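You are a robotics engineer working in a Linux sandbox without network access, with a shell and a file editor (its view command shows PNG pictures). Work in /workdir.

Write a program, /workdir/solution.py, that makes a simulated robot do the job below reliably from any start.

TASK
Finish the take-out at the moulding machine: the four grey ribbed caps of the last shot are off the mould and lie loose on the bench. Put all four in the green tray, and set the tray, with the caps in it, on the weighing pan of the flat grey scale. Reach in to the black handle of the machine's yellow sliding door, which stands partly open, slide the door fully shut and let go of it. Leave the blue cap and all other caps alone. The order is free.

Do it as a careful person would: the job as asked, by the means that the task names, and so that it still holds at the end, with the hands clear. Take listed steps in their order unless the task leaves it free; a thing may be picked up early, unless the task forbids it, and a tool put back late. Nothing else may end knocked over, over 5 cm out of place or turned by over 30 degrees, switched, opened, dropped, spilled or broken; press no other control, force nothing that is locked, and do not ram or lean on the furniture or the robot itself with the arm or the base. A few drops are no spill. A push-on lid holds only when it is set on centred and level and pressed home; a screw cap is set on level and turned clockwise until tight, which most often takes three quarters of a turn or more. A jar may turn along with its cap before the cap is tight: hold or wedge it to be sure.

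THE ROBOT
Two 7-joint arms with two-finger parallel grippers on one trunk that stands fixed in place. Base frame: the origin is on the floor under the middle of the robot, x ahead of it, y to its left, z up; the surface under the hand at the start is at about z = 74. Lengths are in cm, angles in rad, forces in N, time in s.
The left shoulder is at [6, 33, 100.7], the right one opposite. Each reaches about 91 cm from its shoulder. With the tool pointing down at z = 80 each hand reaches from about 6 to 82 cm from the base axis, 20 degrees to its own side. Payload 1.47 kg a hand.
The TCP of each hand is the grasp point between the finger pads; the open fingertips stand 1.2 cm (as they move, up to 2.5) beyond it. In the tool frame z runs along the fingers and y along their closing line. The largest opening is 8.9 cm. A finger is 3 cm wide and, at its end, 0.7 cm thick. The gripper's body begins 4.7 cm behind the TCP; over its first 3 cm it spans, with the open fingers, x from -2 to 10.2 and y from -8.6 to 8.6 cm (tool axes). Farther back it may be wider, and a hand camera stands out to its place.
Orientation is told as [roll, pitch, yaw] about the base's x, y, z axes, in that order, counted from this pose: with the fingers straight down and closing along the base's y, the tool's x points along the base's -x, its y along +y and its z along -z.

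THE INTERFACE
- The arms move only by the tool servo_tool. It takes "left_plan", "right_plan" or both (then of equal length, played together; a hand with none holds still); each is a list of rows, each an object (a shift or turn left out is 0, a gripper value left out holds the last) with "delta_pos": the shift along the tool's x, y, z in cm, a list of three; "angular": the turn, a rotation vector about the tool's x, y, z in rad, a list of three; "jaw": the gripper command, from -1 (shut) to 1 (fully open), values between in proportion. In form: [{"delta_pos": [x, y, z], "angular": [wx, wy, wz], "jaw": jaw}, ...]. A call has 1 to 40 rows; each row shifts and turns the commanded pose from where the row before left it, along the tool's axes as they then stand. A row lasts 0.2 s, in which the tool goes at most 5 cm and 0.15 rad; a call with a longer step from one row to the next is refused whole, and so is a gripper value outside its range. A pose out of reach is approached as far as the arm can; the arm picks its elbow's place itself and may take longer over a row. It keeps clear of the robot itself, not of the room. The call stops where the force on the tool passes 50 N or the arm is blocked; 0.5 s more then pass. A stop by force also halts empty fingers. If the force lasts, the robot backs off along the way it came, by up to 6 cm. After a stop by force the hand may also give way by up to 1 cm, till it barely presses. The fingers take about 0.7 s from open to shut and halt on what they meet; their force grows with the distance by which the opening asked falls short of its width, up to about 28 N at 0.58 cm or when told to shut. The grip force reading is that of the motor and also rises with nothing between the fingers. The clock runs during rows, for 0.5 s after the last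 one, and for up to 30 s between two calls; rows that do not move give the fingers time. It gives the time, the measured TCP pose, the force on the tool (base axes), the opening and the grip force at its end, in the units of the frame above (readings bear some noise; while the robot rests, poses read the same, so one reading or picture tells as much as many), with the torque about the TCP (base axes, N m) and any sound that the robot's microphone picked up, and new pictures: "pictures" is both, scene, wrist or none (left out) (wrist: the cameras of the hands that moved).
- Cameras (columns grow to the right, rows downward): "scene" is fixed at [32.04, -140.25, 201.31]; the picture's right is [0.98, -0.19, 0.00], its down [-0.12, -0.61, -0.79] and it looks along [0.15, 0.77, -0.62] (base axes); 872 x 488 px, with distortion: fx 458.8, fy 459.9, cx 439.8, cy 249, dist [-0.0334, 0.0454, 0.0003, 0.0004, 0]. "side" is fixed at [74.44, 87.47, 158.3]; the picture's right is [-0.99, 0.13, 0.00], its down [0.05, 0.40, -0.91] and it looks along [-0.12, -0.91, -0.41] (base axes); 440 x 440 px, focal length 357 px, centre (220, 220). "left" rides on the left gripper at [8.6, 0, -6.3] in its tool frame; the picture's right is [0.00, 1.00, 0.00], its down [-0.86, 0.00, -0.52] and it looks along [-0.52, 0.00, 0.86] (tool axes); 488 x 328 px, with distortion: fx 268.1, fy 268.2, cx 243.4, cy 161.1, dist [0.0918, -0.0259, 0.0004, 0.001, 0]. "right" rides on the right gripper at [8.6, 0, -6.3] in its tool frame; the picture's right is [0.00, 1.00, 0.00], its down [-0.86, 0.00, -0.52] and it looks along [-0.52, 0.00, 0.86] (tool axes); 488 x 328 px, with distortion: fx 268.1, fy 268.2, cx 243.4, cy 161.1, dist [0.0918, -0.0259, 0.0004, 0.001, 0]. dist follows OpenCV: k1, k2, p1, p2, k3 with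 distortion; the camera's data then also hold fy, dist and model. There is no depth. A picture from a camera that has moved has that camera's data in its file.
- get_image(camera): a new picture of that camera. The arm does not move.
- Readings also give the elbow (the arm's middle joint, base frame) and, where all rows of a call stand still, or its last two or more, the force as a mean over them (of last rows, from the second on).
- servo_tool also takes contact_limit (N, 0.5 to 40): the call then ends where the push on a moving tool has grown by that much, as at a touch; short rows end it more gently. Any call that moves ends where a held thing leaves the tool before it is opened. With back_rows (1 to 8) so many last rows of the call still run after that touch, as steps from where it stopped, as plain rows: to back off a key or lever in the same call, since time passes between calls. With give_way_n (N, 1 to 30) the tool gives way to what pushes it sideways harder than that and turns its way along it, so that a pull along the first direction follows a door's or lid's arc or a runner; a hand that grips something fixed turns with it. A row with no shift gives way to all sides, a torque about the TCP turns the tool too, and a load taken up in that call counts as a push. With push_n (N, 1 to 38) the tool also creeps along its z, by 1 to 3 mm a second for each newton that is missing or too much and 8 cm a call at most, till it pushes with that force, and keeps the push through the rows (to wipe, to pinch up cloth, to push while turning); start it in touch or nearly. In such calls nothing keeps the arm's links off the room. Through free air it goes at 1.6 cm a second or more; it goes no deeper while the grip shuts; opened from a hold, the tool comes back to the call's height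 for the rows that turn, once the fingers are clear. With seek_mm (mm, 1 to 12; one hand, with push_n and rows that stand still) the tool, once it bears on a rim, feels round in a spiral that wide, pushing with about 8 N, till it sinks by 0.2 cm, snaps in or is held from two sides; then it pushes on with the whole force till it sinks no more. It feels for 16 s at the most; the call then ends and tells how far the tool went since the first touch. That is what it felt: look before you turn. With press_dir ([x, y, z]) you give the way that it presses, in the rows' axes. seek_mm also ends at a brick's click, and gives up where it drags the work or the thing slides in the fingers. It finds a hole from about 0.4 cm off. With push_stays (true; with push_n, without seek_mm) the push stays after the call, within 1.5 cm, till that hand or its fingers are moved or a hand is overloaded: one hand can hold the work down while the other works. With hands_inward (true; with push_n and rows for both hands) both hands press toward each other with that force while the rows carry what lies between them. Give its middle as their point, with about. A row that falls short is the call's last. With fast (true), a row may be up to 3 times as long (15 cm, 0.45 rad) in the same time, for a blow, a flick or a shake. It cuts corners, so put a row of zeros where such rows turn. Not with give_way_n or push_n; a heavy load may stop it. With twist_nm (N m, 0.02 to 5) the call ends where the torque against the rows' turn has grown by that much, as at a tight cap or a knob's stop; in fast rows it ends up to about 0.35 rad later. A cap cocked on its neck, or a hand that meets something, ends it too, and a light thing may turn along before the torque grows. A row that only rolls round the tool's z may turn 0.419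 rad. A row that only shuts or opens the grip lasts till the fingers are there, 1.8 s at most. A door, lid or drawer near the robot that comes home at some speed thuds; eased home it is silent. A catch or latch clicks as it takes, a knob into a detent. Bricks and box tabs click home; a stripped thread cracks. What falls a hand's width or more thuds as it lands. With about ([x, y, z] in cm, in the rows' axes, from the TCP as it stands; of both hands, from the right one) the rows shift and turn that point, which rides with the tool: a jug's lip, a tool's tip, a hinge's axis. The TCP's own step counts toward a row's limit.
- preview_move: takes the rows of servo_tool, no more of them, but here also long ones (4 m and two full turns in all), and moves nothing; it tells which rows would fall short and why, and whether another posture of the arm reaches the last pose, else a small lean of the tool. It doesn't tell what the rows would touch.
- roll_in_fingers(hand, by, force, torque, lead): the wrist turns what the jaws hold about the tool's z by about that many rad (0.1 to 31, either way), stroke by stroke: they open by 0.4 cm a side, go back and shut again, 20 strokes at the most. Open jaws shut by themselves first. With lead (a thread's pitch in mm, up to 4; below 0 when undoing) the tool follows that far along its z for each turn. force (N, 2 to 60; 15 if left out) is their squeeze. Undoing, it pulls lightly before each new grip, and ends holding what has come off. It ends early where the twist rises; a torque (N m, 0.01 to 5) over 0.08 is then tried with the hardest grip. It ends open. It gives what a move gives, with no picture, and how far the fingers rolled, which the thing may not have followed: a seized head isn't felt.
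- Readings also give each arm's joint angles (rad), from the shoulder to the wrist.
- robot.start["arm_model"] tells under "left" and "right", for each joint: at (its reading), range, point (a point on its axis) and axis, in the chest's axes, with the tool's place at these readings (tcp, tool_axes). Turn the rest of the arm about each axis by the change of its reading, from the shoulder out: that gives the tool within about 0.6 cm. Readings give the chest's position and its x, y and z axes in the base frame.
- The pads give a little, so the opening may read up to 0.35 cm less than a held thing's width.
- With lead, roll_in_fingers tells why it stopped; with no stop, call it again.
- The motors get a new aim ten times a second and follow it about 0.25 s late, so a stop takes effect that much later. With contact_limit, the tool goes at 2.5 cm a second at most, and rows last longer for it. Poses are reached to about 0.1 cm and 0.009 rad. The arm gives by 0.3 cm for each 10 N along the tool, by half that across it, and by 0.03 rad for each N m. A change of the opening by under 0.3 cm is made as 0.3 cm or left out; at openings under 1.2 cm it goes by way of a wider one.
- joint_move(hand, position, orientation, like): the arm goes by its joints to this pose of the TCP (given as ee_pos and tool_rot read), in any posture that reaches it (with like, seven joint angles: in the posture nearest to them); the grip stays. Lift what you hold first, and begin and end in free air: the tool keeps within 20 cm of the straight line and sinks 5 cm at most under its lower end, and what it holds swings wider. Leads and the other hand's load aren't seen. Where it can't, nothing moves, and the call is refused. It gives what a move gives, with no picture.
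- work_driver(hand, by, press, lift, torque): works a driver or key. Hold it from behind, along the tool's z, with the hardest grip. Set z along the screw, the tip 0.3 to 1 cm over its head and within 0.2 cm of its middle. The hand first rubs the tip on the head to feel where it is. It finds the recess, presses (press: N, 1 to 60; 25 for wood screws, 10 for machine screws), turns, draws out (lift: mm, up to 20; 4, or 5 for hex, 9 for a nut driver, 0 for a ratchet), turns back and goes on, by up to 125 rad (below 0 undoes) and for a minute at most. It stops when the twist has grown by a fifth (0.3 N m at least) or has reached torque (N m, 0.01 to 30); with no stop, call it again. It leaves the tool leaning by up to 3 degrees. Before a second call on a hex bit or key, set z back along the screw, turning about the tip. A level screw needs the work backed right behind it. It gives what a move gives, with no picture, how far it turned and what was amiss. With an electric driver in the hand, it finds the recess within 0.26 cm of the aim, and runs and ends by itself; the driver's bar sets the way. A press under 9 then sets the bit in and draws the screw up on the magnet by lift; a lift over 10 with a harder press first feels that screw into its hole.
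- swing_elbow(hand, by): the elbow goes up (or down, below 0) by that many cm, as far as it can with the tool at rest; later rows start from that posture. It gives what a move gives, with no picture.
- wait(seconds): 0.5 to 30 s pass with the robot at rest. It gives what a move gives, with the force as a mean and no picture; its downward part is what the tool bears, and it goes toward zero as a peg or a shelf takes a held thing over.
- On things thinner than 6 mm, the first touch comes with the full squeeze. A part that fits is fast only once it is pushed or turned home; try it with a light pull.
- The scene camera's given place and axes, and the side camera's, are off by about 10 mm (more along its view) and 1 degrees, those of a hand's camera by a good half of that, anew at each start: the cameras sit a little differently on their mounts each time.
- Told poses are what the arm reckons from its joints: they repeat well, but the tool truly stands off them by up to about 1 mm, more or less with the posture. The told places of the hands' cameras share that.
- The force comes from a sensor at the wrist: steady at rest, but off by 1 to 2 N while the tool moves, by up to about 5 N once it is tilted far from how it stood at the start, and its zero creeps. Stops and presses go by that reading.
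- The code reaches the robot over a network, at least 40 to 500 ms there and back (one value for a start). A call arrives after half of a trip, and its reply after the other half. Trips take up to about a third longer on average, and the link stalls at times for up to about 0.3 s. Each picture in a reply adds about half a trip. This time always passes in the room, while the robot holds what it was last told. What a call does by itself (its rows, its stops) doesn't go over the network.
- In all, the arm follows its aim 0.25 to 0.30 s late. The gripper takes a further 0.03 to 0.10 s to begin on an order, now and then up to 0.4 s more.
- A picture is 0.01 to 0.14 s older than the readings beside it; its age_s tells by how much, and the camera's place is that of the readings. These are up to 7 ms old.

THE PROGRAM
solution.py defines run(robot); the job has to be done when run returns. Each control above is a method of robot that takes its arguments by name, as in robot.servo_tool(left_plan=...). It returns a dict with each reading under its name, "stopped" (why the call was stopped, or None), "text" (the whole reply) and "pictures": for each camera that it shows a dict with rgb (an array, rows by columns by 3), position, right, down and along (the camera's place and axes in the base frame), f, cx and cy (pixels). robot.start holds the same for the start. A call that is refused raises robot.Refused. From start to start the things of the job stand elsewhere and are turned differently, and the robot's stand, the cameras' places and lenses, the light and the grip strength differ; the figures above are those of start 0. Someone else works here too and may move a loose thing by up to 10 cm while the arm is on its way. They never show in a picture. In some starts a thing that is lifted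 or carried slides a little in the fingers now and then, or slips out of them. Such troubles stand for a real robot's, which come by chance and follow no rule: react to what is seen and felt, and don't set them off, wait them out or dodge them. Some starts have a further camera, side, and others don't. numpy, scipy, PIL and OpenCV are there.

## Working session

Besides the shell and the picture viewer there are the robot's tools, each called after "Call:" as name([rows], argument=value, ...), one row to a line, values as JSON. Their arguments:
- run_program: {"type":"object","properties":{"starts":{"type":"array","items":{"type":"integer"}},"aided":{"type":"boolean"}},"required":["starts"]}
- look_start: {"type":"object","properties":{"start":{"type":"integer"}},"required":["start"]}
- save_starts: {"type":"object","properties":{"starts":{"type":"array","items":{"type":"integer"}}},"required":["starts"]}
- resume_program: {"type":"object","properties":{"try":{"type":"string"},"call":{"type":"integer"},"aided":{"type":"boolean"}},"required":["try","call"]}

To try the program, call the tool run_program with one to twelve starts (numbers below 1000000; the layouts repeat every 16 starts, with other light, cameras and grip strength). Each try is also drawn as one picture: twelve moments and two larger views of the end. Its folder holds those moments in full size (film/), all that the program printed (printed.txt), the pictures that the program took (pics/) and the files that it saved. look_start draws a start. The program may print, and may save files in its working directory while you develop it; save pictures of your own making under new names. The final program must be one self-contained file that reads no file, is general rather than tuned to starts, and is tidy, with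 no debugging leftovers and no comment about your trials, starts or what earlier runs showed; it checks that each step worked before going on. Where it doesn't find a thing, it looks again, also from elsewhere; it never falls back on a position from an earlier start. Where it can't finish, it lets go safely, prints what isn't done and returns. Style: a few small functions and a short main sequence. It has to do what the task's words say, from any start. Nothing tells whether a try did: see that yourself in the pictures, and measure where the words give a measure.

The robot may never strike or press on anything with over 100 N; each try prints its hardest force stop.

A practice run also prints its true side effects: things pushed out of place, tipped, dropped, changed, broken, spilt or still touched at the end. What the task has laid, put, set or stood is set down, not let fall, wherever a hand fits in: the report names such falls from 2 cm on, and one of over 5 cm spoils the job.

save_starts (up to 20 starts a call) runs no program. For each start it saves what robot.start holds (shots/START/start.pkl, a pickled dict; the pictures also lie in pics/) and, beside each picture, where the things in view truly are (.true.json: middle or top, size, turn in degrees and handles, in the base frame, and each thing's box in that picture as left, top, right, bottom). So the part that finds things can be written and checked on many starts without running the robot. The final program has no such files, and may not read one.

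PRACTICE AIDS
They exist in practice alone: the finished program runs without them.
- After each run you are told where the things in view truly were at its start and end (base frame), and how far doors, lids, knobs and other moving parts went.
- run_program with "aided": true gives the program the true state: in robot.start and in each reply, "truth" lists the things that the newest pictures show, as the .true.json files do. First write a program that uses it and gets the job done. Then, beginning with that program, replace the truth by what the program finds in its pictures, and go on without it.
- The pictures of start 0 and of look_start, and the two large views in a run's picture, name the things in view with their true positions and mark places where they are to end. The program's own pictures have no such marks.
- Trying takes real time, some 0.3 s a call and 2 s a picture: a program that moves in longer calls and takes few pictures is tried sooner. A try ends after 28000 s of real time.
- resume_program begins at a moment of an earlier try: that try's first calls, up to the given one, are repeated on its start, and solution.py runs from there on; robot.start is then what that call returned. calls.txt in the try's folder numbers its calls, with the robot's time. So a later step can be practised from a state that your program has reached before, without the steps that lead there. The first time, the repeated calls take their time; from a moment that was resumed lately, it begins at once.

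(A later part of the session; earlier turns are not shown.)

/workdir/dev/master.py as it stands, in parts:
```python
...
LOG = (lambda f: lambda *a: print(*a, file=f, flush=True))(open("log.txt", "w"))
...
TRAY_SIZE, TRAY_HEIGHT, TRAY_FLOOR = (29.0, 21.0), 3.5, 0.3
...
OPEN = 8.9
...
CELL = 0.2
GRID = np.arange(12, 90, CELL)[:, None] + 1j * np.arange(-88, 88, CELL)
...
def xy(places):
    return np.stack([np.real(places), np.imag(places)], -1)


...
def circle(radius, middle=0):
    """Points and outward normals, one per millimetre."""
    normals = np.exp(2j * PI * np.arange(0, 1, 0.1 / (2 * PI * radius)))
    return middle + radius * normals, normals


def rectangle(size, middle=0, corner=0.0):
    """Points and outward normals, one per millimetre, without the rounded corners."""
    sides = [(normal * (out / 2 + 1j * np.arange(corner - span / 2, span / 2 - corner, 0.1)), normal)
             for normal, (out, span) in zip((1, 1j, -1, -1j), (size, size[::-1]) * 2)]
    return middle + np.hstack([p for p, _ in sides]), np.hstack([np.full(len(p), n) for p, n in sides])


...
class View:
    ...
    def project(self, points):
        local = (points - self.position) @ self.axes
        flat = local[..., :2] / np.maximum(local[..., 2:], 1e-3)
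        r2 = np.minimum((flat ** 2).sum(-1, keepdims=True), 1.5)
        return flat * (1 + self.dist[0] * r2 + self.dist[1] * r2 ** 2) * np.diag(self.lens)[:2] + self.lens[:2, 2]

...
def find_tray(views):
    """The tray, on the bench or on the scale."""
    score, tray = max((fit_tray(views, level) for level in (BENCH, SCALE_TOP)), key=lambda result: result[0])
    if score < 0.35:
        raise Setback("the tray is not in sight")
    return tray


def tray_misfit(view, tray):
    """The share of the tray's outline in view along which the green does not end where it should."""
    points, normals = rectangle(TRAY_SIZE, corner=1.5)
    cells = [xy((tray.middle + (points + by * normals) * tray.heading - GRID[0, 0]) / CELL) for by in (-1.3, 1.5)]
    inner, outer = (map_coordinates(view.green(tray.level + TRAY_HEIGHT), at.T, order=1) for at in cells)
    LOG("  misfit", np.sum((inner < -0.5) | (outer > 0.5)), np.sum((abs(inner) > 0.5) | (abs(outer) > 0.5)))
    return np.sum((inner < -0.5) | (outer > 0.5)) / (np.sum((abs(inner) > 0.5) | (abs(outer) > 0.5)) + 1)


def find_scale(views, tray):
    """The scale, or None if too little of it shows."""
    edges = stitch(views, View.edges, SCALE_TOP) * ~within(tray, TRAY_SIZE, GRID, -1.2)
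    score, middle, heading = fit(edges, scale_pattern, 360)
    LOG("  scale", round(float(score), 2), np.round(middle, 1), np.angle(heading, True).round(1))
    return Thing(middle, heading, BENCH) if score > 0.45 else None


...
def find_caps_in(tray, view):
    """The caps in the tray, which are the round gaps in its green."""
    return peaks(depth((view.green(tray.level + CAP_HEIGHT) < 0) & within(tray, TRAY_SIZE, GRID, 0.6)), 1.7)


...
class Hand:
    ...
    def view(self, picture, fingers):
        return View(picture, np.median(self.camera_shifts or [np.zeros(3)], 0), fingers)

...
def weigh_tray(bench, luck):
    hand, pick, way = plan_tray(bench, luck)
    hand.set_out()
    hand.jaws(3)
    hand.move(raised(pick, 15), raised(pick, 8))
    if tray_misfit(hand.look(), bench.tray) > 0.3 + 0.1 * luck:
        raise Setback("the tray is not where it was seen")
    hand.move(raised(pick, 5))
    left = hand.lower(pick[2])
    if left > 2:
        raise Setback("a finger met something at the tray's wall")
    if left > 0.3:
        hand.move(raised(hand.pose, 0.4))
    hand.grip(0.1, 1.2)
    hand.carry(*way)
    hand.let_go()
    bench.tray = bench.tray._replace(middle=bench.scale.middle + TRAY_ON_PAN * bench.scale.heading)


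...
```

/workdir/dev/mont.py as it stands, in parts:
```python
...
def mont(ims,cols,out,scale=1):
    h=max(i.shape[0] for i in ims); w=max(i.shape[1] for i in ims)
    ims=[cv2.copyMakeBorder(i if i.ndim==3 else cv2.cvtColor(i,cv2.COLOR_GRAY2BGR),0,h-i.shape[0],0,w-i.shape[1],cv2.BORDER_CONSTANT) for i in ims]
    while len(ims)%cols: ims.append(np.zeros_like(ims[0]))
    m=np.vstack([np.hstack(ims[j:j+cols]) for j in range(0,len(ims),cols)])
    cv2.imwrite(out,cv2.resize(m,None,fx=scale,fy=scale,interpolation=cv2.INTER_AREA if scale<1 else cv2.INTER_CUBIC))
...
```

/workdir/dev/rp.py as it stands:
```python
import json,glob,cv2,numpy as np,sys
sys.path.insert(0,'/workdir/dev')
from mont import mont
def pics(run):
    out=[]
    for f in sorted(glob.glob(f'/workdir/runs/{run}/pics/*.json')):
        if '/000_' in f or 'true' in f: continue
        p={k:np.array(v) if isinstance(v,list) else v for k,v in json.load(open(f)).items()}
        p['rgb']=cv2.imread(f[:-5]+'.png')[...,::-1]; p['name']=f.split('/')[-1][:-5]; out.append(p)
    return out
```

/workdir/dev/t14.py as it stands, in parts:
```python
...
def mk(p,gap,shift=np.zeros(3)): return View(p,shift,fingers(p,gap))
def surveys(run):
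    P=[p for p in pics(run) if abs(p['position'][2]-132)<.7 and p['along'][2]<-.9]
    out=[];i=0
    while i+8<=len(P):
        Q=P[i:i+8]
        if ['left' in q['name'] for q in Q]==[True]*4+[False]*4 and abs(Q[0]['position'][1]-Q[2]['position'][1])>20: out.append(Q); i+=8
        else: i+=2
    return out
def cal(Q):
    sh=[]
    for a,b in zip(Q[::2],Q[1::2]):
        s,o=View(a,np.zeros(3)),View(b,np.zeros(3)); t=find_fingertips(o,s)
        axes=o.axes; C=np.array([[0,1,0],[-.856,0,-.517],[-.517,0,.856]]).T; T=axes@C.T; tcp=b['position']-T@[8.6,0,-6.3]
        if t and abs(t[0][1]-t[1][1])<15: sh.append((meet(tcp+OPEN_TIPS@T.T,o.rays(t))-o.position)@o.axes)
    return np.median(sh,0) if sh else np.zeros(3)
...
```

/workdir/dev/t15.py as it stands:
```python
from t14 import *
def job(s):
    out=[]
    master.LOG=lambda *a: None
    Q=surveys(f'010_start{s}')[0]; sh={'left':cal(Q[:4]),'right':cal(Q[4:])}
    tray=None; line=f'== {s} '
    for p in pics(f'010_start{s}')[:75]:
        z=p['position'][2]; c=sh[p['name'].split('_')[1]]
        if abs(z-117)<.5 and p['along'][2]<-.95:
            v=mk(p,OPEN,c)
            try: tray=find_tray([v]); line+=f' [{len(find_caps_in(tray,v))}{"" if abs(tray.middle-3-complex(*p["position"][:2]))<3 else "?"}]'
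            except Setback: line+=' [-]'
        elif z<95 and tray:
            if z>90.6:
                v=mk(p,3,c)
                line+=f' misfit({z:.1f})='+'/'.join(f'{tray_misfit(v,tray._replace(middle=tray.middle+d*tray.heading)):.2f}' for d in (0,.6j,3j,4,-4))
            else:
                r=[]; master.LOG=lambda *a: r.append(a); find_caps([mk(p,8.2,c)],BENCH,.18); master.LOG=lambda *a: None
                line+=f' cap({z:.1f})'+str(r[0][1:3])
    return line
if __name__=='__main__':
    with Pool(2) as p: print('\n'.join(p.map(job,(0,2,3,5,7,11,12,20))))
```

```bash
cd /workdir/dev && cat > t16.py <<'EOF'
from t14 import *
master.LOG=lambda *a: None
ims=[]
for s,k in ((2,0),(2,1),(20,2),(0,2),(7,0),(11,0)):
    Q=surveys(f'010_start{s}')[0]; sh={'left':cal(Q[:4]),'right':cal(Q[4:])}
    P=pics(f'010_start{s}'); H=[i for i,p in enumerate(P) if 91.5<p['position'][2]<91.8 and abs(P[i-1]['position'][2]-117)<.5 and len(find_caps_in(find_tray([mk(P[i-1],OPEN)]),mk(P[i-1],OPEN)))>=3]
    i=H[min(k,len(H)-1)]; p=P[i]; c=sh[p['name'].split('_')[1]]
    tray=find_tray([mk(P[i-1],OPEN,c)]); v=mk(p,3,c)
    im=np.ascontiguousarray(p['rgb'][...,::-1]).copy()
    pts,n=rectangle(TRAY_SIZE,corner=1.5)
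    for by,col in ((-1.3,(0,255,255)),(0,(255,255,255)),(1.5,(0,0,255))):
        w=tray.middle+(pts+by*n)[::4]*tray.heading
        for u in v.project(np.c_[xy(w),np.full(len(w),77.5)]):
            if abs(u).max()<2000: cv2.circle(im,tuple(np.int32(u)),1,col,-1)
    ims.append(im); print(s,p['name'],tray,tray_misfit(v,tray))
mont(ims,3,'z1.png',1)
EOF
python3 t16.py
```

```text
2 186_right Thing(middle=np.complex128(48.79999999999987-14.999999999998963j), heading=np.complex128(-0.008726535498373997+0.9999619230641713j), level=74.0) 0.2098360655737705
2 244_right Thing(middle=np.complex128(48.79999999999987-14.999999999998963j), heading=np.complex128(6.123233995736766e-17+1j), level=74.0) 0.0
20 306_right Thing(middle=np.complex128(48.79999999999987-19.599999999999028j), heading=np.complex128(-0.017452406437283477+0.9998476951563913j), level=74.0) 0.21428571428571427
0 243_right Thing(middle=np.complex128(63.999999999999815-12.799999999998931j), heading=np.complex128(-0.9366721892483976+0.35020738125946754j), level=75.8) 0.24666666666666667
7 168_right Thing(middle=np.complex128(63.999999999999815-0.1999999999987523j), heading=np.complex128(-0.6225146366376194+0.782608156852414j), level=74.0) 0.0
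11 149_left Thing(middle=np.complex128(53.199999999999854+44.80000000000189j), heading=np.complex128(-0.04361938736533589+0.9990482215818578j), level=74.0) 0.0
```

View /workdir/dev/z1.png

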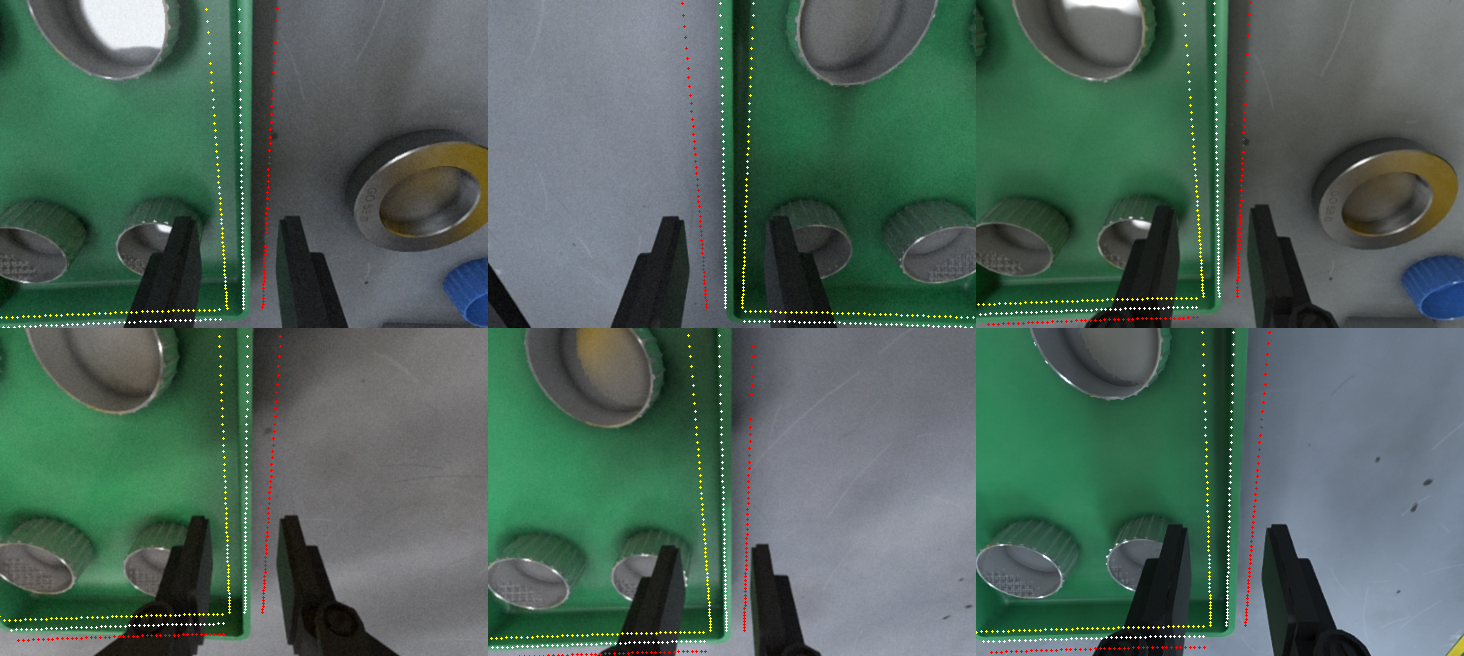

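```bash
cd /workdir/dev && python3 - <<'EOF'
s=open('master.py').read()
a=s.index('    points, normals = rectangle(TRAY_SIZE, corner=1.5)\n'); b=s.index('def find_scale')
s=s[:a]+'''    points, normals = rectangle(TRAY_SIZE, corner=2.5)
    places = tray.middle + (points + np.array([[-2.4], [-1.4], [-0.4], [2.2]]) * normals) * tray.heading
    cells = (places - GRID[0, 0]) / CELL
    green = map_coordinates(view.green(tray.level + TRAY_HEIGHT), [cells.real, cells.imag], order=1)
    wrong = (green[:3].max(0) < -0.5) | (green[3] > 0.5)
    LOG("  misfit", wrong.sum(), (abs(green) > 0.5).any(0).sum())
    return wrong.sum() / ((abs(green) > 0.5).any(0).sum() + 1)


'''+s[b:]
s=s.replace("> 0.3 + 0.1 * luck","> 0.2 + 0.1 * luck")
open('master.py','w').write(s)
EOF
python3 t15.py | grep -o "==...\|misfit[^ ]*" | tr '\n' ' ' | sed 's/==/\n==/g'; cp master.py ../solution.py
```

```text
== 0  misfit(91.7)=0.00/0.00/0.00/0.00/0.00 misfit(91.7)=0.00/0.00/0.23/0.20/0.31 misfit(91.7)=0.04/0.04/0.28/0.08/0.02 
== 2  misfit(91.6)=0.00/0.00/0.46/0.32/0.03 misfit(91.6)=0.00/0.00/0.36/0.33/0.02 misfit(91.6)=0.00/0.00/0.31/0.01/0.32 misfit(91.6)=0.00/0.00/0.46/0.32/0.03 
== 3  misfit(91.6)=0.00/0.00/0.32/0.06/0.34 misfit(91.7)=0.00/0.00/0.34/0.06/0.34 misfit(91.6)=0.00/0.00/0.36/0.06/0.35 misfit(91.7)=0.00/0.00/0.35/0.07/0.34 
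== 5  misfit(91.6)=0.00/0.00/0.27/0.06/0.31 
== 7  misfit(91.9)=0.00/0.00/0.00/0.00/0.00 misfit(91.6)=0.00/0.00/0.24/0.03/0.32 misfit(93.4)=0.00/0.00/0.00/0.03/0.32 
== 11 misfit(91.7)=0.00/0.00/0.00/0.05/0.32 
== 12 misfit(91.6)=0.00/0.00/0.30/0.04/0.34 misfit(91.7)=0.00/0.00/0.00/0.00/0.00 misfit(91.7)=0.00/0.00/0.00/0.00/0.00 
== 20 misfit(91.8)=0.00/0.00/0.60/0.06/0.34 misfit(91.7)=0.00/0.00/0.64/0.06/0.33 misfit(91.6)=0.00/0.00/0.49/0.32/0.01 
```

```bash
cd /workdir && sed -i 's/> 0.2 + 0.1 \* luck/> 0.15 + 0.1 * luck/' dev/master.py && cp dev/master.py solution.py && python3 -m pyflakes solution.py 2>&1 | head
```

```text
python3.13: No module named pyflakes
```

Call:
run_program(starts=[102,104,105,106,109,110,111,114,115,119,123,124])

```text
start 102: the program ran to its end; ended at 377 s after 187 calls; force stops 0; side effects: none; picture: runs/011_start102/film.png
truly, at the start (base frame, cm): moulded cap from the upper near mould core middle [27.7, 49.7, 75.3], turned -15.0 degrees; green cap tray middle [49.0, 35.0, 75.7], turned -90.0 degrees; moulded cap from the upper far mould core middle [28.6, 13.9, 75.3], turned -111.0 degrees; moulded cap from the lower near mould core middle [34.5, -3.7, 75.3], turned 64.0 degrees; moulded cap from the lower far mould core middle [21.4, 3.8, 75.3], turned 55.0 degrees; bench scale pan top [52.8, 3.0, 75.8], turned -90.0 degrees; yellow safety door middle [95.6, 83.6, 151.0], slid to 20.0 (shut 0.0, open 82.0)
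truly, at the end (base frame, cm): moulded cap from the upper near mould core middle [49.9, 10.5, 77.5], turned -15.0 degrees; green cap tray middle [54.4, 3.1, 77.5], turned -90.0 degrees; moulded cap from the upper far mould core middle [59.2, 10.0, 77.5], turned -43.0 degrees; moulded cap from the lower near mould core middle [49.6, -4.6, 77.5], turned 76.0 degrees; moulded cap from the lower far mould core middle [58.6, -4.8, 77.5], turned 111.0 degrees; bench scale pan top [52.8, 3.0, 75.8], turned -90.0 degrees; yellow safety door middle [95.6, 63.6, 151.0], slid to -0.0 (shut 0.0, open 82.0)
truly, parts that move: yellow safety door slides from 0 (shut) to 820 (open) mm: 200 at the start, -0 to 200 on the way, -0 at the end; mould open key slides from 0 (shut) to 2 (open) mm: -0 at the start, -0 to -0 on the way, -0 at the end; nozzle in key slides from 0 (shut) to 2 (open) mm: -0 at the start, -0 to -0 on the way, -0 at the end; semi-auto key slides from 0 (shut) to 2 (open) mm: -0 at the start, -0 to -0 on the way, -0 at the end; lube key slides from 0 (shut) to 2 (open) mm: -0 at the start, -0 to -0 on the way, -0 at the end; cycle start key slides from 0 (shut) to 2 (open) mm: -0 at the start, -0 to -0 on the way, -0 at the end; temperature minus key slides from 0 (shut) to 2 (open) mm: -0 at the start, -0 to -0 on the way, -0 at the end; dose minus key slides from 0 (shut) to 2 (open) mm: -0 at the start, -0 to -0 on the way, -0 at the end
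shut_door: the door has not latched
shut_door: the right hand does not see the door's handle

start 104: the program ran to its end; ended at 260 s after 146 calls; force stops 0; side effects: none; picture: runs/011_start104/film.png
truly, at the start (base frame, cm): moulded cap from the upper near mould core middle [26.6, 48.8, 75.3], turned 161.0 degrees; green cap tray middle [51.4, 40.2, 75.7], turned -105.0 degrees; moulded cap from the upper far mould core middle [23.0, 26.8, 75.3], turned 168.0 degrees; moulded cap from the lower near mould core middle [26.4, 17.1, 75.3], turned -49.0 degrees; moulded cap from the lower far mould core middle [21.4, -11.6, 75.3], turned -102.0 degrees; bench scale pan top [52.8, 3.0, 75.8], turned -90.0 degrees; yellow safety door middle [95.6, 83.6, 151.0], slid to 20.0 (shut 0.0, open 82.0)
truly, at the end (base frame, cm): moulded cap from the upper near mould core middle [49.2, 10.5, 77.5], turned 165.0 degrees; green cap tray middle [54.4, 3.2, 77.5], turned -89.0 degrees; moulded cap from the upper far mould core middle [58.4, 10.6, 77.5], turned -132.0 degrees; moulded cap from the lower near mould core middle [58.6, -4.2, 77.5], turned -11.0 degrees; moulded cap from the lower far mould core middle [49.6, -4.3, 77.5], turned -29.0 degrees; bench scale pan top [52.8, 3.0, 75.8], turned -90.0 degrees; yellow safety door middle [95.6, 63.6, 151.0], slid to -0.0 (shut 0.0, open 82.0)
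truly, parts that move: yellow safety door slides from 0 (shut) to 820 (open) mm: 200 at the start, -0 to 200 on the way, -0 at the end; mould open key slides from 0 (shut) to 2 (open) mm: -0 at the start, -0 to -0 on the way, -0 at the end; nozzle in key slides from 0 (shut) to 2 (open) mm: -0 at the start, -0 to -0 on the way, -0 at the end; semi-auto key slides from 0 (shut) to 2 (open) mm: -0 at the start, -0 to -0 on the way, -0 at the end; lube key slides from 0 (shut) to 2 (open) mm: -0 at the start, -0 to -0 on the way, -0 at the end; cycle start key slides from 0 (shut) to 2 (open) mm: -0 at the start, -0 to -0 on the way, -0 at the end; temperature minus key slides from 0 (shut) to 2 (open) mm: -0 at the start, -0 to -0 on the way, -0 at the end; dose minus key slides from 0 (shut) to 2 (open) mm: -0 at the start, -0 to -0 on the way, -0 at the end

start 105: the program ran to its end; ended at 336 s after 187 calls; force stops 0; side effects: none; picture: runs/011_start105/film.png
truly, at the start (base frame, cm): moulded cap from the upper near mould core middle [36.4, 58.4, 75.3], turned -147.0 degrees; green cap tray middle [51.2, 32.8, 75.7], turned -97.0 degrees; moulded cap from the upper far mould core middle [23.5, 47.1, 75.3], turned -12.0 degrees; moulded cap from the lower near mould core middle [22.2, 0.1, 75.3], turned -111.0 degrees; moulded cap from the lower far mould core middle [29.3, 19.2, 75.3], turned -14.0 degrees; bench scale pan top [52.8, 3.0, 75.8], turned -90.0 degrees; yellow safety door middle [95.6, 83.6, 151.0], slid to 20.0 (shut 0.0, open 82.0)
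truly, at the end (base frame, cm): moulded cap from the upper near mould core middle [59.1, 10.6, 77.5], turned 174.0 degrees; green cap tray middle [54.6, 3.1, 77.5], turned -90.0 degrees; moulded cap from the upper far mould core middle [50.2, 10.9, 77.5], turned 6.0 degrees; moulded cap from the lower near mould core middle [50.0, -4.3, 77.5], turned -82.0 degrees; moulded cap from the lower far mould core middle [59.1, -4.4, 77.5], turned 15.0 degrees; bench scale pan top [52.8, 3.0, 75.8], turned -90.0 degrees; yellow safety door middle [95.6, 63.6, 151.0], slid to 0.0 (shut 0.0, open 82.0)
truly, parts that move: yellow safety door slides from 0 (shut) to 820 (open) mm: 200 at the start, 0 to 200 on the way, 0 at the end; cycle start key slides from 0 (shut) to 2 (open) mm: -0 at the start, -0 to -0 on the way, -0 at the end; temp page key slides from 0 (shut) to 2 (open) mm: -0 at the start, -0 to -0 on the way, -0 at the end; emergency stop button slides from 0 (shut) to 6 (open) mm: 0 at the start, 0 to 0 on the way, 0 at the end; count page key slides from 0 (shut) to 2 (open) mm: -0 at the start, -0 to -0 on the way, -0 at the end; power off button slides from 0 (shut) to 3 (open) mm: -0 at the start, -0 to -0 on the way, -0 at the end; speed minus key slides from 0 (shut) to 2 (open) mm: -0 at the start, -0 to -0 on the way, -0 at the end; ejector retract key slides from 0 (shut) to 2 (open) mm: -0 at the start, -0 to -0 on the way, -0 at the end
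shut_door: the door has not latched
shut_door: the right hand does not see the door's handle

start 106: the program ran to its end; ended at 282 s after 160 calls; force stops 0; side effects: none; picture: runs/011_start106/film.png
truly, at the start (base frame, cm): moulded cap from the upper near mould core middle [22.3, -6.5, 75.3], turned -33.0 degrees; green cap tray middle [47.9, -5.6, 75.7], turned 93.0 degrees; moulded cap from the upper far mould core middle [26.2, -18.9, 75.3], turned 0.0 degrees; moulded cap from the lower near mould core middle [47.1, -33.1, 75.3], turned 168.0 degrees; moulded cap from the lower far mould core middle [25.7, -48.6, 75.3], turned -146.0 degrees; bench scale pan top [52.8, -47.0, 75.8], turned -90.0 degrees; yellow safety door middle [95.6, 33.6, 151.0], slid to 20.0 (shut 0.0, open 82.0)
truly, at the end (base frame, cm): moulded cap from the upper near mould core middle [58.6, -54.5, 77.5], turned -59.0 degrees; green cap tray middle [54.4, -46.8, 77.5], turned 90.0 degrees; moulded cap from the upper far mould core middle [49.6, -54.4, 77.5], turned -4.0 degrees; moulded cap from the lower near mould core middle [49.5, -39.4, 77.5], turned -93.0 degrees; moulded cap from the lower far mould core middle [58.7, -39.5, 77.5], turned -80.0 degrees; bench scale pan top [52.8, -47.0, 75.8], turned -90.0 degrees; yellow safety door middle [95.6, 32.8, 151.0], slid to 19.23 (shut 0.0, open 82.0)
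truly, parts that move: yellow safety door slides from 0 (shut) to 820 (open) mm: 200 at the start, 192.3 to 200 on the way, 192.3 at the end; mould open key slides from 0 (shut) to 2 (open) mm: -0 at the start, -0 to -0 on the way, -0 at the end; nozzle in key slides from 0 (shut) to 2 (open) mm: -0 at the start, -0 to -0 on the way, -0 at the end; semi-auto key slides from 0 (shut) to 2 (open) mm: -0 at the start, -0 to -0 on the way, -0 at the end; lube key slides from 0 (shut) to 2 (open) mm: -0 at the start, -0 to -0 on the way, -0 at the end; cycle start key slides from 0 (shut) to 2 (open) mm: -0 at the start, -0 to -0 on the way, -0 at the end; temperature minus key slides from 0 (shut) to 2 (open) mm: -0 at the start, -0 to -0 on the way, -0 at the end; dose minus key slides from 0 (shut) to 2 (open) mm: -0 at the start, -0 to -0 on the way, -0 at the end
shut_door: the left hand does not see the door's handle

start 109: the program ran to its end; ended at 329 s after 160 calls; force stops 0; side effects: none; picture: runs/011_start109/film.png
truly, at the start (base frame, cm): moulded cap from the upper near mould core middle [37.6, 13.2, 75.3], turned 35.0 degrees; green cap tray middle [49.0, -15.0, 75.7], turned -90.0 degrees; moulded cap from the upper far mould core middle [29.3, -15.7, 75.3], turned 29.0 degrees; moulded cap from the lower near mould core middle [21.6, -28.2, 75.3], turned -87.0 degrees; moulded cap from the lower far mould core middle [29.5, -53.9, 75.3], turned 172.0 degrees; bench scale pan top [52.8, -47.0, 75.8], turned -90.0 degrees; yellow safety door middle [95.6, 33.6, 151.0], slid to 20.0 (shut 0.0, open 82.0)
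truly, at the end (base frame, cm): moulded cap from the upper near mould core middle [50.0, -54.7, 77.5], turned 12.0 degrees; green cap tray middle [54.5, -46.9, 77.5], turned -90.0 degrees; moulded cap from the upper far mould core middle [49.9, -39.6, 77.5], turned 29.0 degrees; moulded cap from the lower near mould core middle [58.8, -54.9, 77.5], turned -53.0 degrees; moulded cap from the lower far mould core middle [59.2, -39.5, 77.5], turned -119.0 degrees; bench scale pan top [52.8, -47.0, 75.8], turned -90.0 degrees; yellow safety door middle [95.6, 13.6, 151.0], slid to -0.0 (shut 0.0, open 82.0)
truly, parts that move: yellow safety door slides from 0 (shut) to 820 (open) mm: 200 at the start, -0 to 200 on the way, -0 at the end; mould open key slides from 0 (shut) to 2 (open) mm: -0 at the start, -0 to -0 on the way, -0 at the end; nozzle in key slides from 0 (shut) to 2 (open) mm: -0 at the start, -0 to -0 on the way, -0 at the end; semi-auto key slides from 0 (shut) to 2 (open) mm: -0 at the start, -0 to -0 on the way, -0 at the end; lube key slides from 0 (shut) to 2 (open) mm: -0 at the start, -0 to -0 on the way, -0 at the end; cycle start key slides from 0 (shut) to 2 (open) mm: -0 at the start, -0 to -0 on the way, -0 at the end; temperature minus key slides from 0 (shut) to 2 (open) mm: -0 at the start, -0 to -0 on the way, -0 at the end; dose minus key slides from 0 (shut) to 2 (open) mm: -0 at the start, -0 to -0 on the way, -0 at the end
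shut_door: the left hand does not see the door's handle

start 110: the program ran to its end; ended at 274 s after 160 calls; force stops 0; side effects: none; picture: runs/011_start110/film.png
truly, at the start (base frame, cm): moulded cap from the upper near mould core middle [29.7, 5.6, 75.3], turned -139.0 degrees; green cap tray middle [49.4, -15.3, 75.7], turned 75.0 degrees; moulded cap from the upper far mould core middle [25.0, -5.6, 75.3], turned -83.0 degrees; moulded cap from the lower near mould core middle [41.7, -38.4, 75.3], turned 102.0 degrees; moulded cap from the lower far mould core middle [25.1, -51.9, 75.3], turned -71.0 degrees; bench scale pan top [52.8, -52.0, 75.8], turned -90.0 degrees; yellow safety door middle [95.6, 28.6, 151.0], slid to 20.0 (shut 0.0, open 82.0)
truly, at the end (base frame, cm): moulded cap from the upper near mould core middle [59.6, -59.6, 77.5], turned -158.0 degrees; green cap tray middle [54.7, -52.3, 77.5], turned 90.0 degrees; moulded cap from the upper far mould core middle [50.2, -59.8, 77.5], turned -80.0 degrees; moulded cap from the lower near mould core middle [50.4, -44.7, 77.5], turned -164.0 degrees; moulded cap from the lower far mould core middle [59.4, -44.6, 77.5], turned -11.0 degrees; bench scale pan top [52.8, -52.0, 75.8], turned -90.0 degrees; yellow safety door middle [95.6, 8.6, 151.0], slid to 0.0 (shut 0.0, open 82.0)
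truly, parts that move: yellow safety door slides from 0 (shut) to 820 (open) mm: 200 at the start, 0 to 200 on the way, 0 at the end; mould open key slides from 0 (shut) to 2 (open) mm: -0 at the start, -0 to -0 on the way, -0 at the end; nozzle in key slides from 0 (shut) to 2 (open) mm: -0 at the start, -0 to -0 on the way, -0 at the end; semi-auto key slides from 0 (shut) to 2 (open) mm: -0 at the start, -0 to -0 on the way, -0 at the end; lube key slides from 0 (shut) to 2 (open) mm: -0 at the start, -0 to -0 on the way, -0 at the end; cycle start key slides from 0 (shut) to 2 (open) mm: -0 at the start, -0 to -0 on the way, -0 at the end; temperature minus key slides from 0 (shut) to 2 (open) mm: -0 at the start, -0 to -0 on the way, -0 at the end; dose minus key slides from 0 (shut) to 2 (open) mm: -0 at the start, -0 to -0 on the way, -0 at the end
shut_door: the left hand does not see the door's handle

start 111: the program ran to its end; ended at 296 s after 146 calls; force stops 0; side effects: none; picture: runs/011_start111/film.png
truly, at the start (base frame, cm): moulded cap from the upper near mould core middle [22.5, 43.5, 75.3], turned -6.0 degrees; green cap tray middle [44.2, 34.5, 75.7], turned -75.0 degrees; moulded cap from the upper far mould core middle [24.5, 29.8, 75.3], turned 120.0 degrees; moulded cap from the lower near mould core middle [20.6, 16.5, 75.3], turned -81.0 degrees; moulded cap from the lower far mould core middle [25.1, -12.6, 75.3], turned 103.0 degrees; bench scale pan top [52.8, 3.0, 75.8], turned -90.0 degrees; yellow safety door middle [95.6, 83.6, 151.0], slid to 20.0 (shut 0.0, open 82.0)
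truly, at the end (base frame, cm): moulded cap from the upper near mould core middle [50.4, 10.6, 77.5], turned 1.0 degrees; green cap tray middle [54.7, 3.1, 77.5], turned -91.0 degrees; moulded cap from the upper far mould core middle [50.1, -4.6, 77.5], turned 103.0 degrees; moulded cap from the lower near mould core middle [59.6, 10.4, 77.5], turned -4.0 degrees; moulded cap from the lower far mould core middle [59.4, -4.8, 77.5], turned 143.0 degrees; bench scale pan top [52.8, 3.0, 75.8], turned -90.0 degrees; yellow safety door middle [95.6, 63.6, 151.0], slid to -0.0 (shut 0.0, open 82.0)
truly, parts that move: yellow safety door slides from 0 (shut) to 820 (open) mm: 200 at the start, -0 to 200 on the way, -0 at the end; mould open key slides from 0 (shut) to 2 (open) mm: -0 at the start, -0 to -0 on the way, -0 at the end; nozzle in key slides from 0 (shut) to 2 (open) mm: -0 at the start, -0 to -0 on the way, -0 at the end; semi-auto key slides from 0 (shut) to 2 (open) mm: -0 at the start, -0 to -0 on the way, -0 at the end; lube key slides from 0 (shut) to 2 (open) mm: -0 at the start, -0 to -0 on the way, -0 at the end; cycle start key slides from 0 (shut) to 2 (open) mm: -0 at the start, -0 to -0 on the way, -0 at the end; temperature minus key slides from 0 (shut) to 2 (open) mm: -0 at the start, -0 to -0 on the way, -0 at the end; dose minus key slides from 0 (shut) to 2 (open) mm: -0 at the start, -0 to -0 on the way, -0 at the end

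start 114: the program ran to its end; ended at 274 s after 160 calls; force stops 0; side effects: none; picture: runs/011_start114/film.png
truly, at the start (base frame, cm): moulded cap from the upper near mould core middle [33.2, -16.1, 75.3], turned 78.0 degrees; green cap tray middle [49.0, -15.0, 75.7], turned -90.0 degrees; moulded cap from the upper far mould core middle [21.0, -21.1, 75.3], turned -145.0 degrees; moulded cap from the lower near mould core middle [33.9, -36.8, 75.3], turned -90.0 degrees; moulded cap from the lower far mould core middle [21.1, -43.9, 75.3], turned 121.0 degrees; bench scale pan top [52.8, -47.0, 75.8], turned -90.0 degrees; yellow safety door middle [95.6, 33.6, 151.0], slid to 20.0 (shut 0.0, open 82.0)
truly, at the end (base frame, cm): moulded cap from the upper near mould core middle [50.0, -39.6, 77.5], turned 102.0 degrees; green cap tray middle [54.8, -46.9, 77.5], turned -89.0 degrees; moulded cap from the upper far mould core middle [50.4, -54.5, 77.5], turned -167.0 degrees; moulded cap from the lower near mould core middle [59.1, -39.3, 77.5], turned -55.0 degrees; moulded cap from the lower far mould core middle [59.2, -54.6, 77.5], turned -169.0 degrees; bench scale pan top [52.8, -47.0, 75.8], turned -90.0 degrees; yellow safety door middle [95.6, 13.6, 151.0], slid to -0.0 (shut 0.0, open 82.0)
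truly, parts that move: yellow safety door slides from 0 (shut) to 820 (open) mm: 200 at the start, 0 to 200 on the way, -0 at the end; mould open key slides from 0 (shut) to 2 (open) mm: -0 at the start, -0 to -0 on the way, -0 at the end; nozzle in key slides from 0 (shut) to 2 (open) mm: -0 at the start, -0 to -0 on the way, -0 at the end; semi-auto key slides from 0 (shut) to 2 (open) mm: -0 at the start, -0 to -0 on the way, -0 at the end; lube key slides from 0 (shut) to 2 (open) mm: -0 at the start, -0 to -0 on the way, -0 at the end; cycle start key slides from 0 (shut) to 2 (open) mm: -0 at the start, -0 to -0 on the way, -0 at the end; temperature minus key slides from 0 (shut) to 2 (open) mm: -0 at the start, -0 to -0 on the way, -0 at the end; dose minus key slides from 0 (shut) to 2 (open) mm: -0 at the start, -0 to -0 on the way, -0 at the end
shut_door: the left hand does not see the door's handle

start 115: the program ran to its end; ended at 292 s after 161 calls; force stops 0; side effects: none; picture: runs/011_start115/film.png
truly, at the start (base frame, cm): moulded cap from the upper near mould core middle [35.0, 7.5, 75.3], turned -142.0 degrees; green cap tray middle [45.1, -14.4, 75.7], turned 178.0 degrees; moulded cap from the upper far mould core middle [23.0, -15.3, 75.3], turned -94.0 degrees; moulded cap from the lower near mould core middle [47.3, -38.3, 75.3], turned -54.0 degrees; moulded cap from the lower far mould core middle [27.5, -47.7, 75.3], turned -171.0 degrees; bench scale pan top [52.8, -52.0, 75.8], turned -90.0 degrees; yellow safety door middle [95.6, 28.6, 151.0], slid to 20.0 (shut 0.0, open 82.0)
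truly, at the end (base frame, cm): moulded cap from the upper near mould core middle [59.3, -44.2, 77.5], turned 128.0 degrees; green cap tray middle [54.5, -51.9, 77.5], turned 90.0 degrees; moulded cap from the upper far mould core middle [59.5, -59.3, 77.5], turned -124.0 degrees; moulded cap from the lower near mould core middle [50.3, -59.3, 77.5], turned -16.0 degrees; moulded cap from the lower far mould core middle [50.2, -44.1, 77.5], turned -164.0 degrees; bench scale pan top [52.8, -52.0, 75.8], turned -90.0 degrees; yellow safety door middle [95.6, 8.6, 151.0], slid to -0.0 (shut 0.0, open 82.0)
truly, parts that move: yellow safety door slides from 0 (shut) to 820 (open) mm: 200 at the start, -0 to 200 on the way, -0 at the end; mould open key slides from 0 (shut) to 2 (open) mm: -0 at the start, -0 to -0 on the way, -0 at the end; nozzle in key slides from 0 (shut) to 2 (open) mm: -0 at the start, -0 to -0 on the way, -0 at the end; semi-auto key slides from 0 (shut) to 2 (open) mm: -0 at the start, -0 to -0 on the way, -0 at the end; lube key slides from 0 (shut) to 2 (open) mm: -0 at the start, -0 to -0 on the way, -0 at the end; cycle start key slides from 0 (shut) to 2 (open) mm: -0 at the start, -0 to -0 on the way, -0 at the end; temperature minus key slides from 0 (shut) to 2 (open) mm: -0 at the start, -0 to -0 on the way, -0 at the end; dose minus key slides from 0 (shut) to 2 (open) mm: -0 at the start, -0 to -0 on the way, -0 at the end
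shut_door: the left hand does not see the door's handle

start 119: the program ran to its end; ended at 310 s after 161 calls; force stops 0; side effects: none; picture: runs/011_start119/film.png
truly, at the start (base frame, cm): moulded cap from the upper near mould core middle [32.7, -10.9, 75.3], turned 7.0 degrees; green cap tray middle [63.8, -0.3, 75.7], turned -53.0 degrees; moulded cap from the upper far mould core middle [26.3, -28.5, 75.3], turned 145.0 degrees; moulded cap from the lower near mould core middle [23.2, -45.8, 75.3], turned -164.0 degrees; moulded cap from the lower far mould core middle [41.2, -35.5, 75.3], turned -35.0 degrees; bench scale pan top [52.8, -52.0, 75.8], turned -90.0 degrees; yellow safety door middle [95.6, 28.6, 151.0], slid to 20.0 (shut 0.0, open 82.0)
truly, at the end (base frame, cm): moulded cap from the upper near mould core middle [50.3, -59.7, 77.5], turned -65.0 degrees; green cap tray middle [54.7, -52.0, 77.5], turned -90.0 degrees; moulded cap from the upper far mould core middle [50.4, -44.5, 77.5], turned 130.0 degrees; moulded cap from the lower near mould core middle [59.1, -44.5, 77.5], turned -8.0 degrees; moulded cap from the lower far mould core middle [59.2, -59.6, 77.5], turned -38.0 degrees; bench scale pan top [52.8, -52.0, 75.8], turned -90.0 degrees; yellow safety door middle [95.6, 8.6, 151.0], slid to -0.0 (shut 0.0, open 82.0)
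truly, parts that move: yellow safety door slides from 0 (shut) to 820 (open) mm: 200 at the start, 0 to 200 on the way, -0 at the end; mould open key slides from 0 (shut) to 2 (open) mm: -0 at the start, -0 to -0 on the way, -0 at the end; nozzle in key slides from 0 (shut) to 2 (open) mm: -0 at the start, -0 to -0 on the way, -0 at the end; semi-auto key slides from 0 (shut) to 2 (open) mm: -0 at the start, -0 to -0 on the way, -0 at the end; lube key slides from 0 (shut) to 2 (open) mm: -0 at the start, -0 to -0 on the way, -0 at the end; cycle start key slides from 0 (shut) to 2 (open) mm: -0 at the start, -0 to -0 on the way, -0 at the end; temperature minus key slides from 0 (shut) to 2 (open) mm: -0 at the start, -0 to -0 on the way, -0 at the end; dose minus key slides from 0 (shut) to 2 (open) mm: -0 at the start, -0 to -0 on the way, -0 at the end
shut_door: the left hand does not see the door's handle

start 123: the program ran to its end; ended at 281 s after 146 calls; force stops 0; side effects: none; picture: runs/011_start123/film.png
truly, at the start (base frame, cm): moulded cap from the upper near mould core middle [31.1, 61.6, 75.3], turned 54.0 degrees; green cap tray middle [52.8, 45.1, 75.7], turned -88.0 degrees; moulded cap from the upper far mould core middle [26.9, 29.6, 75.3], turned -50.0 degrees; moulded cap from the lower near mould core middle [29.4, -6.3, 75.3], turned 85.0 degrees; moulded cap from the lower far mould core middle [47.6, -11.0, 75.3], turned 26.0 degrees; bench scale pan top [52.8, 3.0, 75.8], turned -90.0 degrees; yellow safety door middle [95.6, 83.6, 151.0], slid to 20.0 (shut 0.0, open 82.0)
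truly, at the end (base frame, cm): moulded cap from the upper near mould core middle [50.0, -4.7, 77.5], turned 40.0 degrees; green cap tray middle [54.5, 3.1, 77.5], turned -90.0 degrees; moulded cap from the upper far mould core middle [59.2, 10.3, 77.5], turned -7.0 degrees; moulded cap from the lower near mould core middle [49.8, 10.3, 77.5], turned 174.0 degrees; moulded cap from the lower far mould core middle [59.1, -4.6, 77.5], turned 80.0 degrees; bench scale pan top [52.8, 3.0, 75.8], turned -90.0 degrees; yellow safety door middle [95.6, 63.6, 151.0], slid to -0.0 (shut 0.0, open 82.0)
truly, parts that move: yellow safety door slides from 0 (shut) to 820 (open) mm: 200 at the start, -0 to 200 on the way, -0 at the end; mould open key slides from 0 (shut) to 2 (open) mm: -0 at the start, -0 to -0 on the way, -0 at the end; nozzle in key slides from 0 (shut) to 2 (open) mm: -0 at the start, -0 to -0 on the way, -0 at the end; lube key slides from 0 (shut) to 2 (open) mm: -0 at the start, -0 to -0 on the way, -0 at the end; cycle start key slides from 0 (shut) to 2 (open) mm: -0 at the start, -0 to -0 on the way, -0 at the end; temperature minus key slides from 0 (shut) to 2 (open) mm: -0 at the start, -0 to -0 on the way, -0 at the end; dose minus key slides from 0 (shut) to 2 (open) mm: -0 at the start, -0 to -0 on the way, -0 at the end; speed page key slides from 0 (shut) to 2 (open) mm: -0 at the start, -0 to -0 on the way, -0 at the end

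start 124: the program ran to its end; ended at 292 s after 161 calls; force stops 0; side effects: none; picture: runs/011_start124/film.png
truly, at the start (base frame, cm): moulded cap from the upper near mould core middle [27.8, -5.2, 75.3], turned -80.0 degrees; green cap tray middle [54.8, -2.2, 75.7], turned -52.0 degrees; moulded cap from the upper far mould core middle [43.5, -25.6, 75.3], turned -97.0 degrees; moulded cap from the lower near mould core middle [28.1, -41.6, 75.3], turned 98.0 degrees; moulded cap from the lower far mould core middle [39.5, -70.8, 75.3], turned -104.0 degrees; bench scale pan top [52.8, -57.0, 75.8], turned -90.0 degrees; yellow safety door middle [95.6, 23.6, 151.0], slid to 20.0 (shut 0.0, open 82.0)
truly, at the end (base frame, cm): moulded cap from the upper near mould core middle [50.1, -64.5, 77.5], turned -165.0 degrees; green cap tray middle [54.6, -57.2, 77.5], turned -91.0 degrees; moulded cap from the upper far mould core middle [50.5, -49.5, 77.5], turned -107.0 degrees; moulded cap from the lower near mould core middle [59.1, -64.7, 77.5], turned 95.0 degrees; moulded cap from the lower far mould core middle [59.8, -49.8, 77.5], turned -19.0 degrees; bench scale pan top [52.8, -57.0, 75.8], turned -90.0 degrees; yellow safety door middle [95.6, 3.6, 151.0], slid to -0.0 (shut 0.0, open 82.0)
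truly, parts that move: yellow safety door slides from 0 (shut) to 820 (open) mm: 200 at the start, 0 to 200 on the way, -0 at the end; mould open key slides from 0 (shut) to 2 (open) mm: -0 at the start, -0 to -0 on the way, -0 at the end; nozzle in key slides from 0 (shut) to 2 (open) mm: -0 at the start, -0 to -0 on the way, -0 at the end; semi-auto key slides from 0 (shut) to 2 (open) mm: -0 at the start, -0 to -0 on the way, -0 at the end; lube key slides from 0 (shut) to 2 (open) mm: -0 at the start, -0 to -0 on the way, -0 at the end; cycle start key slides from 0 (shut) to 2 (open) mm: -0 at the start, -0 to -0 on the way, -0 at the end; temperature minus key slides from 0 (shut) to 2 (open) mm: -0 at the start, -0 to -0 on the way, -0 at the end; dose minus key slides from 0 (shut) to 2 (open) mm: -0 at the start, -0 to -0 on the way, -0 at the end
shut_door: the left hand does not see the door's handle
```

```bash
cd /workdir; for s in 106 102 105 104; do echo "== $s"; grep -n "" runs/011_start$s/log.txt | awk '/handle \[/{f=1} f{print} /after/{if(f){f=0; n++; if(n>=2) exit}}' | grep -v " err " | cut -c1-230 | head -34; done
```

```text
== 106
32:handle [ 90.4 -14.3 122. ]
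33:       44.4 right [ 78.36 -14.3  121.96   3.14   1.57] 8.87 [0.1, 0.2, 0.6]  
35:       51.0 right [ 90.36 -14.13 121.97   3.14   1.57] 8.87 [0.3, 0.2, 0.3]  
37:       52.3 right [ 90.38 -14.21 121.96   3.14   1.57] 3.64 [-2.0, -2.0, 0.5]  
38:       53.9 right [ 90.39 -14.95 121.96   3.14   1.57] 3.64 [-7.9, -8.1, 0.5] stopped in row 3 (right hand): the force on the tool changed by as much as was asked; the commanded pose now l 
39:door stopped in row 3 (right hand): the force on the tool changed by as much as was asked; the commanded pose now lies on the row's line, as far along as the tool got False
40:       55.6 right [ 90.38 -14.92 121.97   3.14   1.57] 8.87 [0.1, 0.3, 0.2]  
41:       61.5 right [ 78.39 -14.35 121.97   3.15   1.57] 8.87 [0.5, -0.1, 0.5]  
42:       63.1 right [ 68.5  -21.   128.94   3.15   1.57] 8.87 [0.3, 0.2, 0.4]  
44:       64.9 right [ 68.7   -9.01 129.01   3.14   1.57] 8.87 [0.1, 0.4, 0.4]  
46:after [ 90.3 -15.  122. ]
== 102
19:handle [ 90.3  35.9 122. ]
20:       32.2 left [ 78.31  35.95 122.     3.14   1.57] 8.87 [-0.6, -2.4, -0.4]  
22:       38.0 left [ 90.23  35.97 122.01   3.14   1.57] 8.87 [-0.5, -2.5, -0.7]  
24:       39.7 left [ 90.3   35.96 122.06   3.14   1.57] 3.64 [-3.1, -3.3, -0.5]  
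25:       42.8 left [ 90.31  32.37 122.07   3.16   1.57] 3.64 [10.3, 7.7, 2.1]  
26:door None False
27:       45.1 left [ 90.31  32.38 122.07   3.16   1.57] 8.87 [-0.4, -2.4, -0.2]  
28:       51.1 left [ 78.15  31.42 121.93   3.15   1.57] 8.87 [-0.6, -2.3, -0.6]  
29:       53.0 left [ 68.39  26.42 128.97   3.14   1.57] 8.87 [-0.8, -2.6, -0.3]  
31:       55.1 left [ 68.45  38.18 129.2    3.13   1.57] 8.87 [-0.3, -2.9, -0.4]  
33:after [ 90.4  32.3 122. ]
62:handle [ 90.4  32.4 121.9]
63:       103.8 left [ 78.46  32.34 121.93   3.14   1.57] 8.87 [-0.8, -2.2, -0.1]  
65:       109.5 left [ 90.43  32.45 121.97   3.15   1.57] 8.87 [-0.5, -2.3, 0.2]  
67:       111.2 left [ 90.45  32.4  121.95   3.14   1.57] 3.64 [0.5, -0.9, 0.5]  
68:       120.0 left [ 90.52  16.01 121.99   3.16   1.57] 3.64 [-1.6, -1.7, -0.4] stopped in row 20 (left hand): the force on the tool changed by as much as was asked; the commanded pose now l : click
69:door stopped in row 20 (left hand): the force on the tool changed by as much as was asked; the commanded pose now lies on the row's line, as far along as the tool got True
70:       121.5 left [ 90.42  15.93 121.98   3.14   1.57] 8.87 [-0.6, -2.7, -0.3]  
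71:       127.5 left [ 78.38  15.96 122.05   3.14   1.57] 8.87 [-0.5, -2.1, -0.2]  
72:       129.2 left [ 68.49  10.02 128.9    3.14   1.57] 8.87 [-0.6, -2.4, -0.5]  
74:       132.1 left [ 68.35  21.73 129.14   3.15   1.57] 8.87 [-0.2, -2.2, -0.1]  
76:after [ 90.4  16.  122. ]
== 105
19:handle [ 90.3  36.  122. ]
20:       28.1 left [ 78.39  36.   122.01   3.14   1.57] 8.88 [-0.4, 0.5, -0.5]  
22:       33.6 left [ 90.31  36.01 121.97   3.14   1.57] 8.88 [0.0, 0.4, -0.4]  
24:       35.6 left [ 90.3   35.83 122.01   3.14   1.57] 3.64 [-2.3, -1.3, -0.3]  
25:       38.5 left [ 90.33  32.35 122.     3.15   1.57] 3.64 [8.1, 9.8, 1.0]  
26:door None False
27:       40.5 left [ 90.24  32.29 122.09   3.16   1.58] 8.88 [-0.3, -0.1, -0.4]  
28:       46.2 left [ 78.12  31.42 121.96   3.14   1.57] 8.88 [-0.3, 0.2, -0.6]  
29:       47.8 left [ 68.4   26.36 128.91   3.14   1.57] 8.88 [-0.2, 0.3, -0.4]  
31:       49.6 left [ 68.37  38.4  128.99   3.14   1.57] 8.88 [-0.6, 0.5, -0.3]  
33:after [ 90.5  32.5 121.9]
62:handle [ 90.5  32.5 121.9]
63:       90.4 left [ 78.5   32.53 122.14   3.15   1.57] 8.88 [-0.8, -1.3, 0.1]  
65:       95.9 left [ 90.52  32.51 121.64   3.14   1.57] 8.88 [-0.6, -0.2, -0.2]  
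67:       98.0 left [ 90.45  32.38 121.76   3.14   1.57] 3.64 [1.5, -1.4, 0.5]  
68:       106.7 left [ 90.51  15.87 121.75   3.16   1.57] 3.64 [-2.4, -0.3, 0.3] stopped in row 21 (left hand): the force on the tool changed by as much as was asked; the commanded pose now l : click
69:door stopped in row 21 (left hand): the force on the tool changed by as much as was asked; the commanded pose now lies on the row's line, as far along as the tool got True
70:       108.5 left [ 90.48  15.73 121.73   3.14   1.57] 8.88 [-0.5, 0.1, -0.3]  
71:       114.2 left [ 78.52  15.81 121.76   3.14   1.57] 8.88 [-0.7, 0.3, -0.4]  
72:       115.9 left [ 68.56   9.87 129.02   3.14   1.57] 8.88 [-0.4, 0.1, -0.4]  
74:       118.0 left [ 68.68  21.84 128.86   3.15   1.57] 8.88 [-0.2, -0.5, 0.0]  
76:after [ 90.5  16.  122. ]
== 104
19:handle [ 90.6  35.7 121.6]
20:       24.9 left [ 78.51  35.46 121.71   3.14   1.57] 8.88 [0.2, 1.2, 0.5]  
22:       30.7 left [ 90.57  35.74 121.38   3.14   1.57] 8.88 [0.1, 1.0, 0.6]  
24:       32.0 left [ 90.57  35.77 121.38   3.14   1.57] 3.63 [-2.6, 0.6, 0.8]  
25:       42.0 left [ 90.61  15.77 121.38   3.16   1.57] 3.63 [0.7, 2.1, 1.2] stopped in row 24 (left hand): the force on the tool changed by as much as was asked; the commanded pose now l : click
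26:door stopped in row 24 (left hand): the force on the tool changed by as much as was asked; the commanded pose now lies on the row's line, as far along as the tool got True
27:       44.1 left [ 90.61  15.65 121.37   3.16   1.57] 8.88 [0.1, 1.2, 0.8]  
28:       49.7 left [ 78.62  16.01 121.31   3.14   1.57] 8.88 [0.1, 0.7, 0.9]  
29:       51.3 left [ 68.42   9.72 128.98   3.14   1.57] 8.88 [0.1, 0.9, 0.9]  
31:       52.9 left [ 68.52  21.8  129.02   3.14   1.57] 8.88 [0.2, 1.5, 0.9]  
33:after [ 90.4  15.7 121.6]
```

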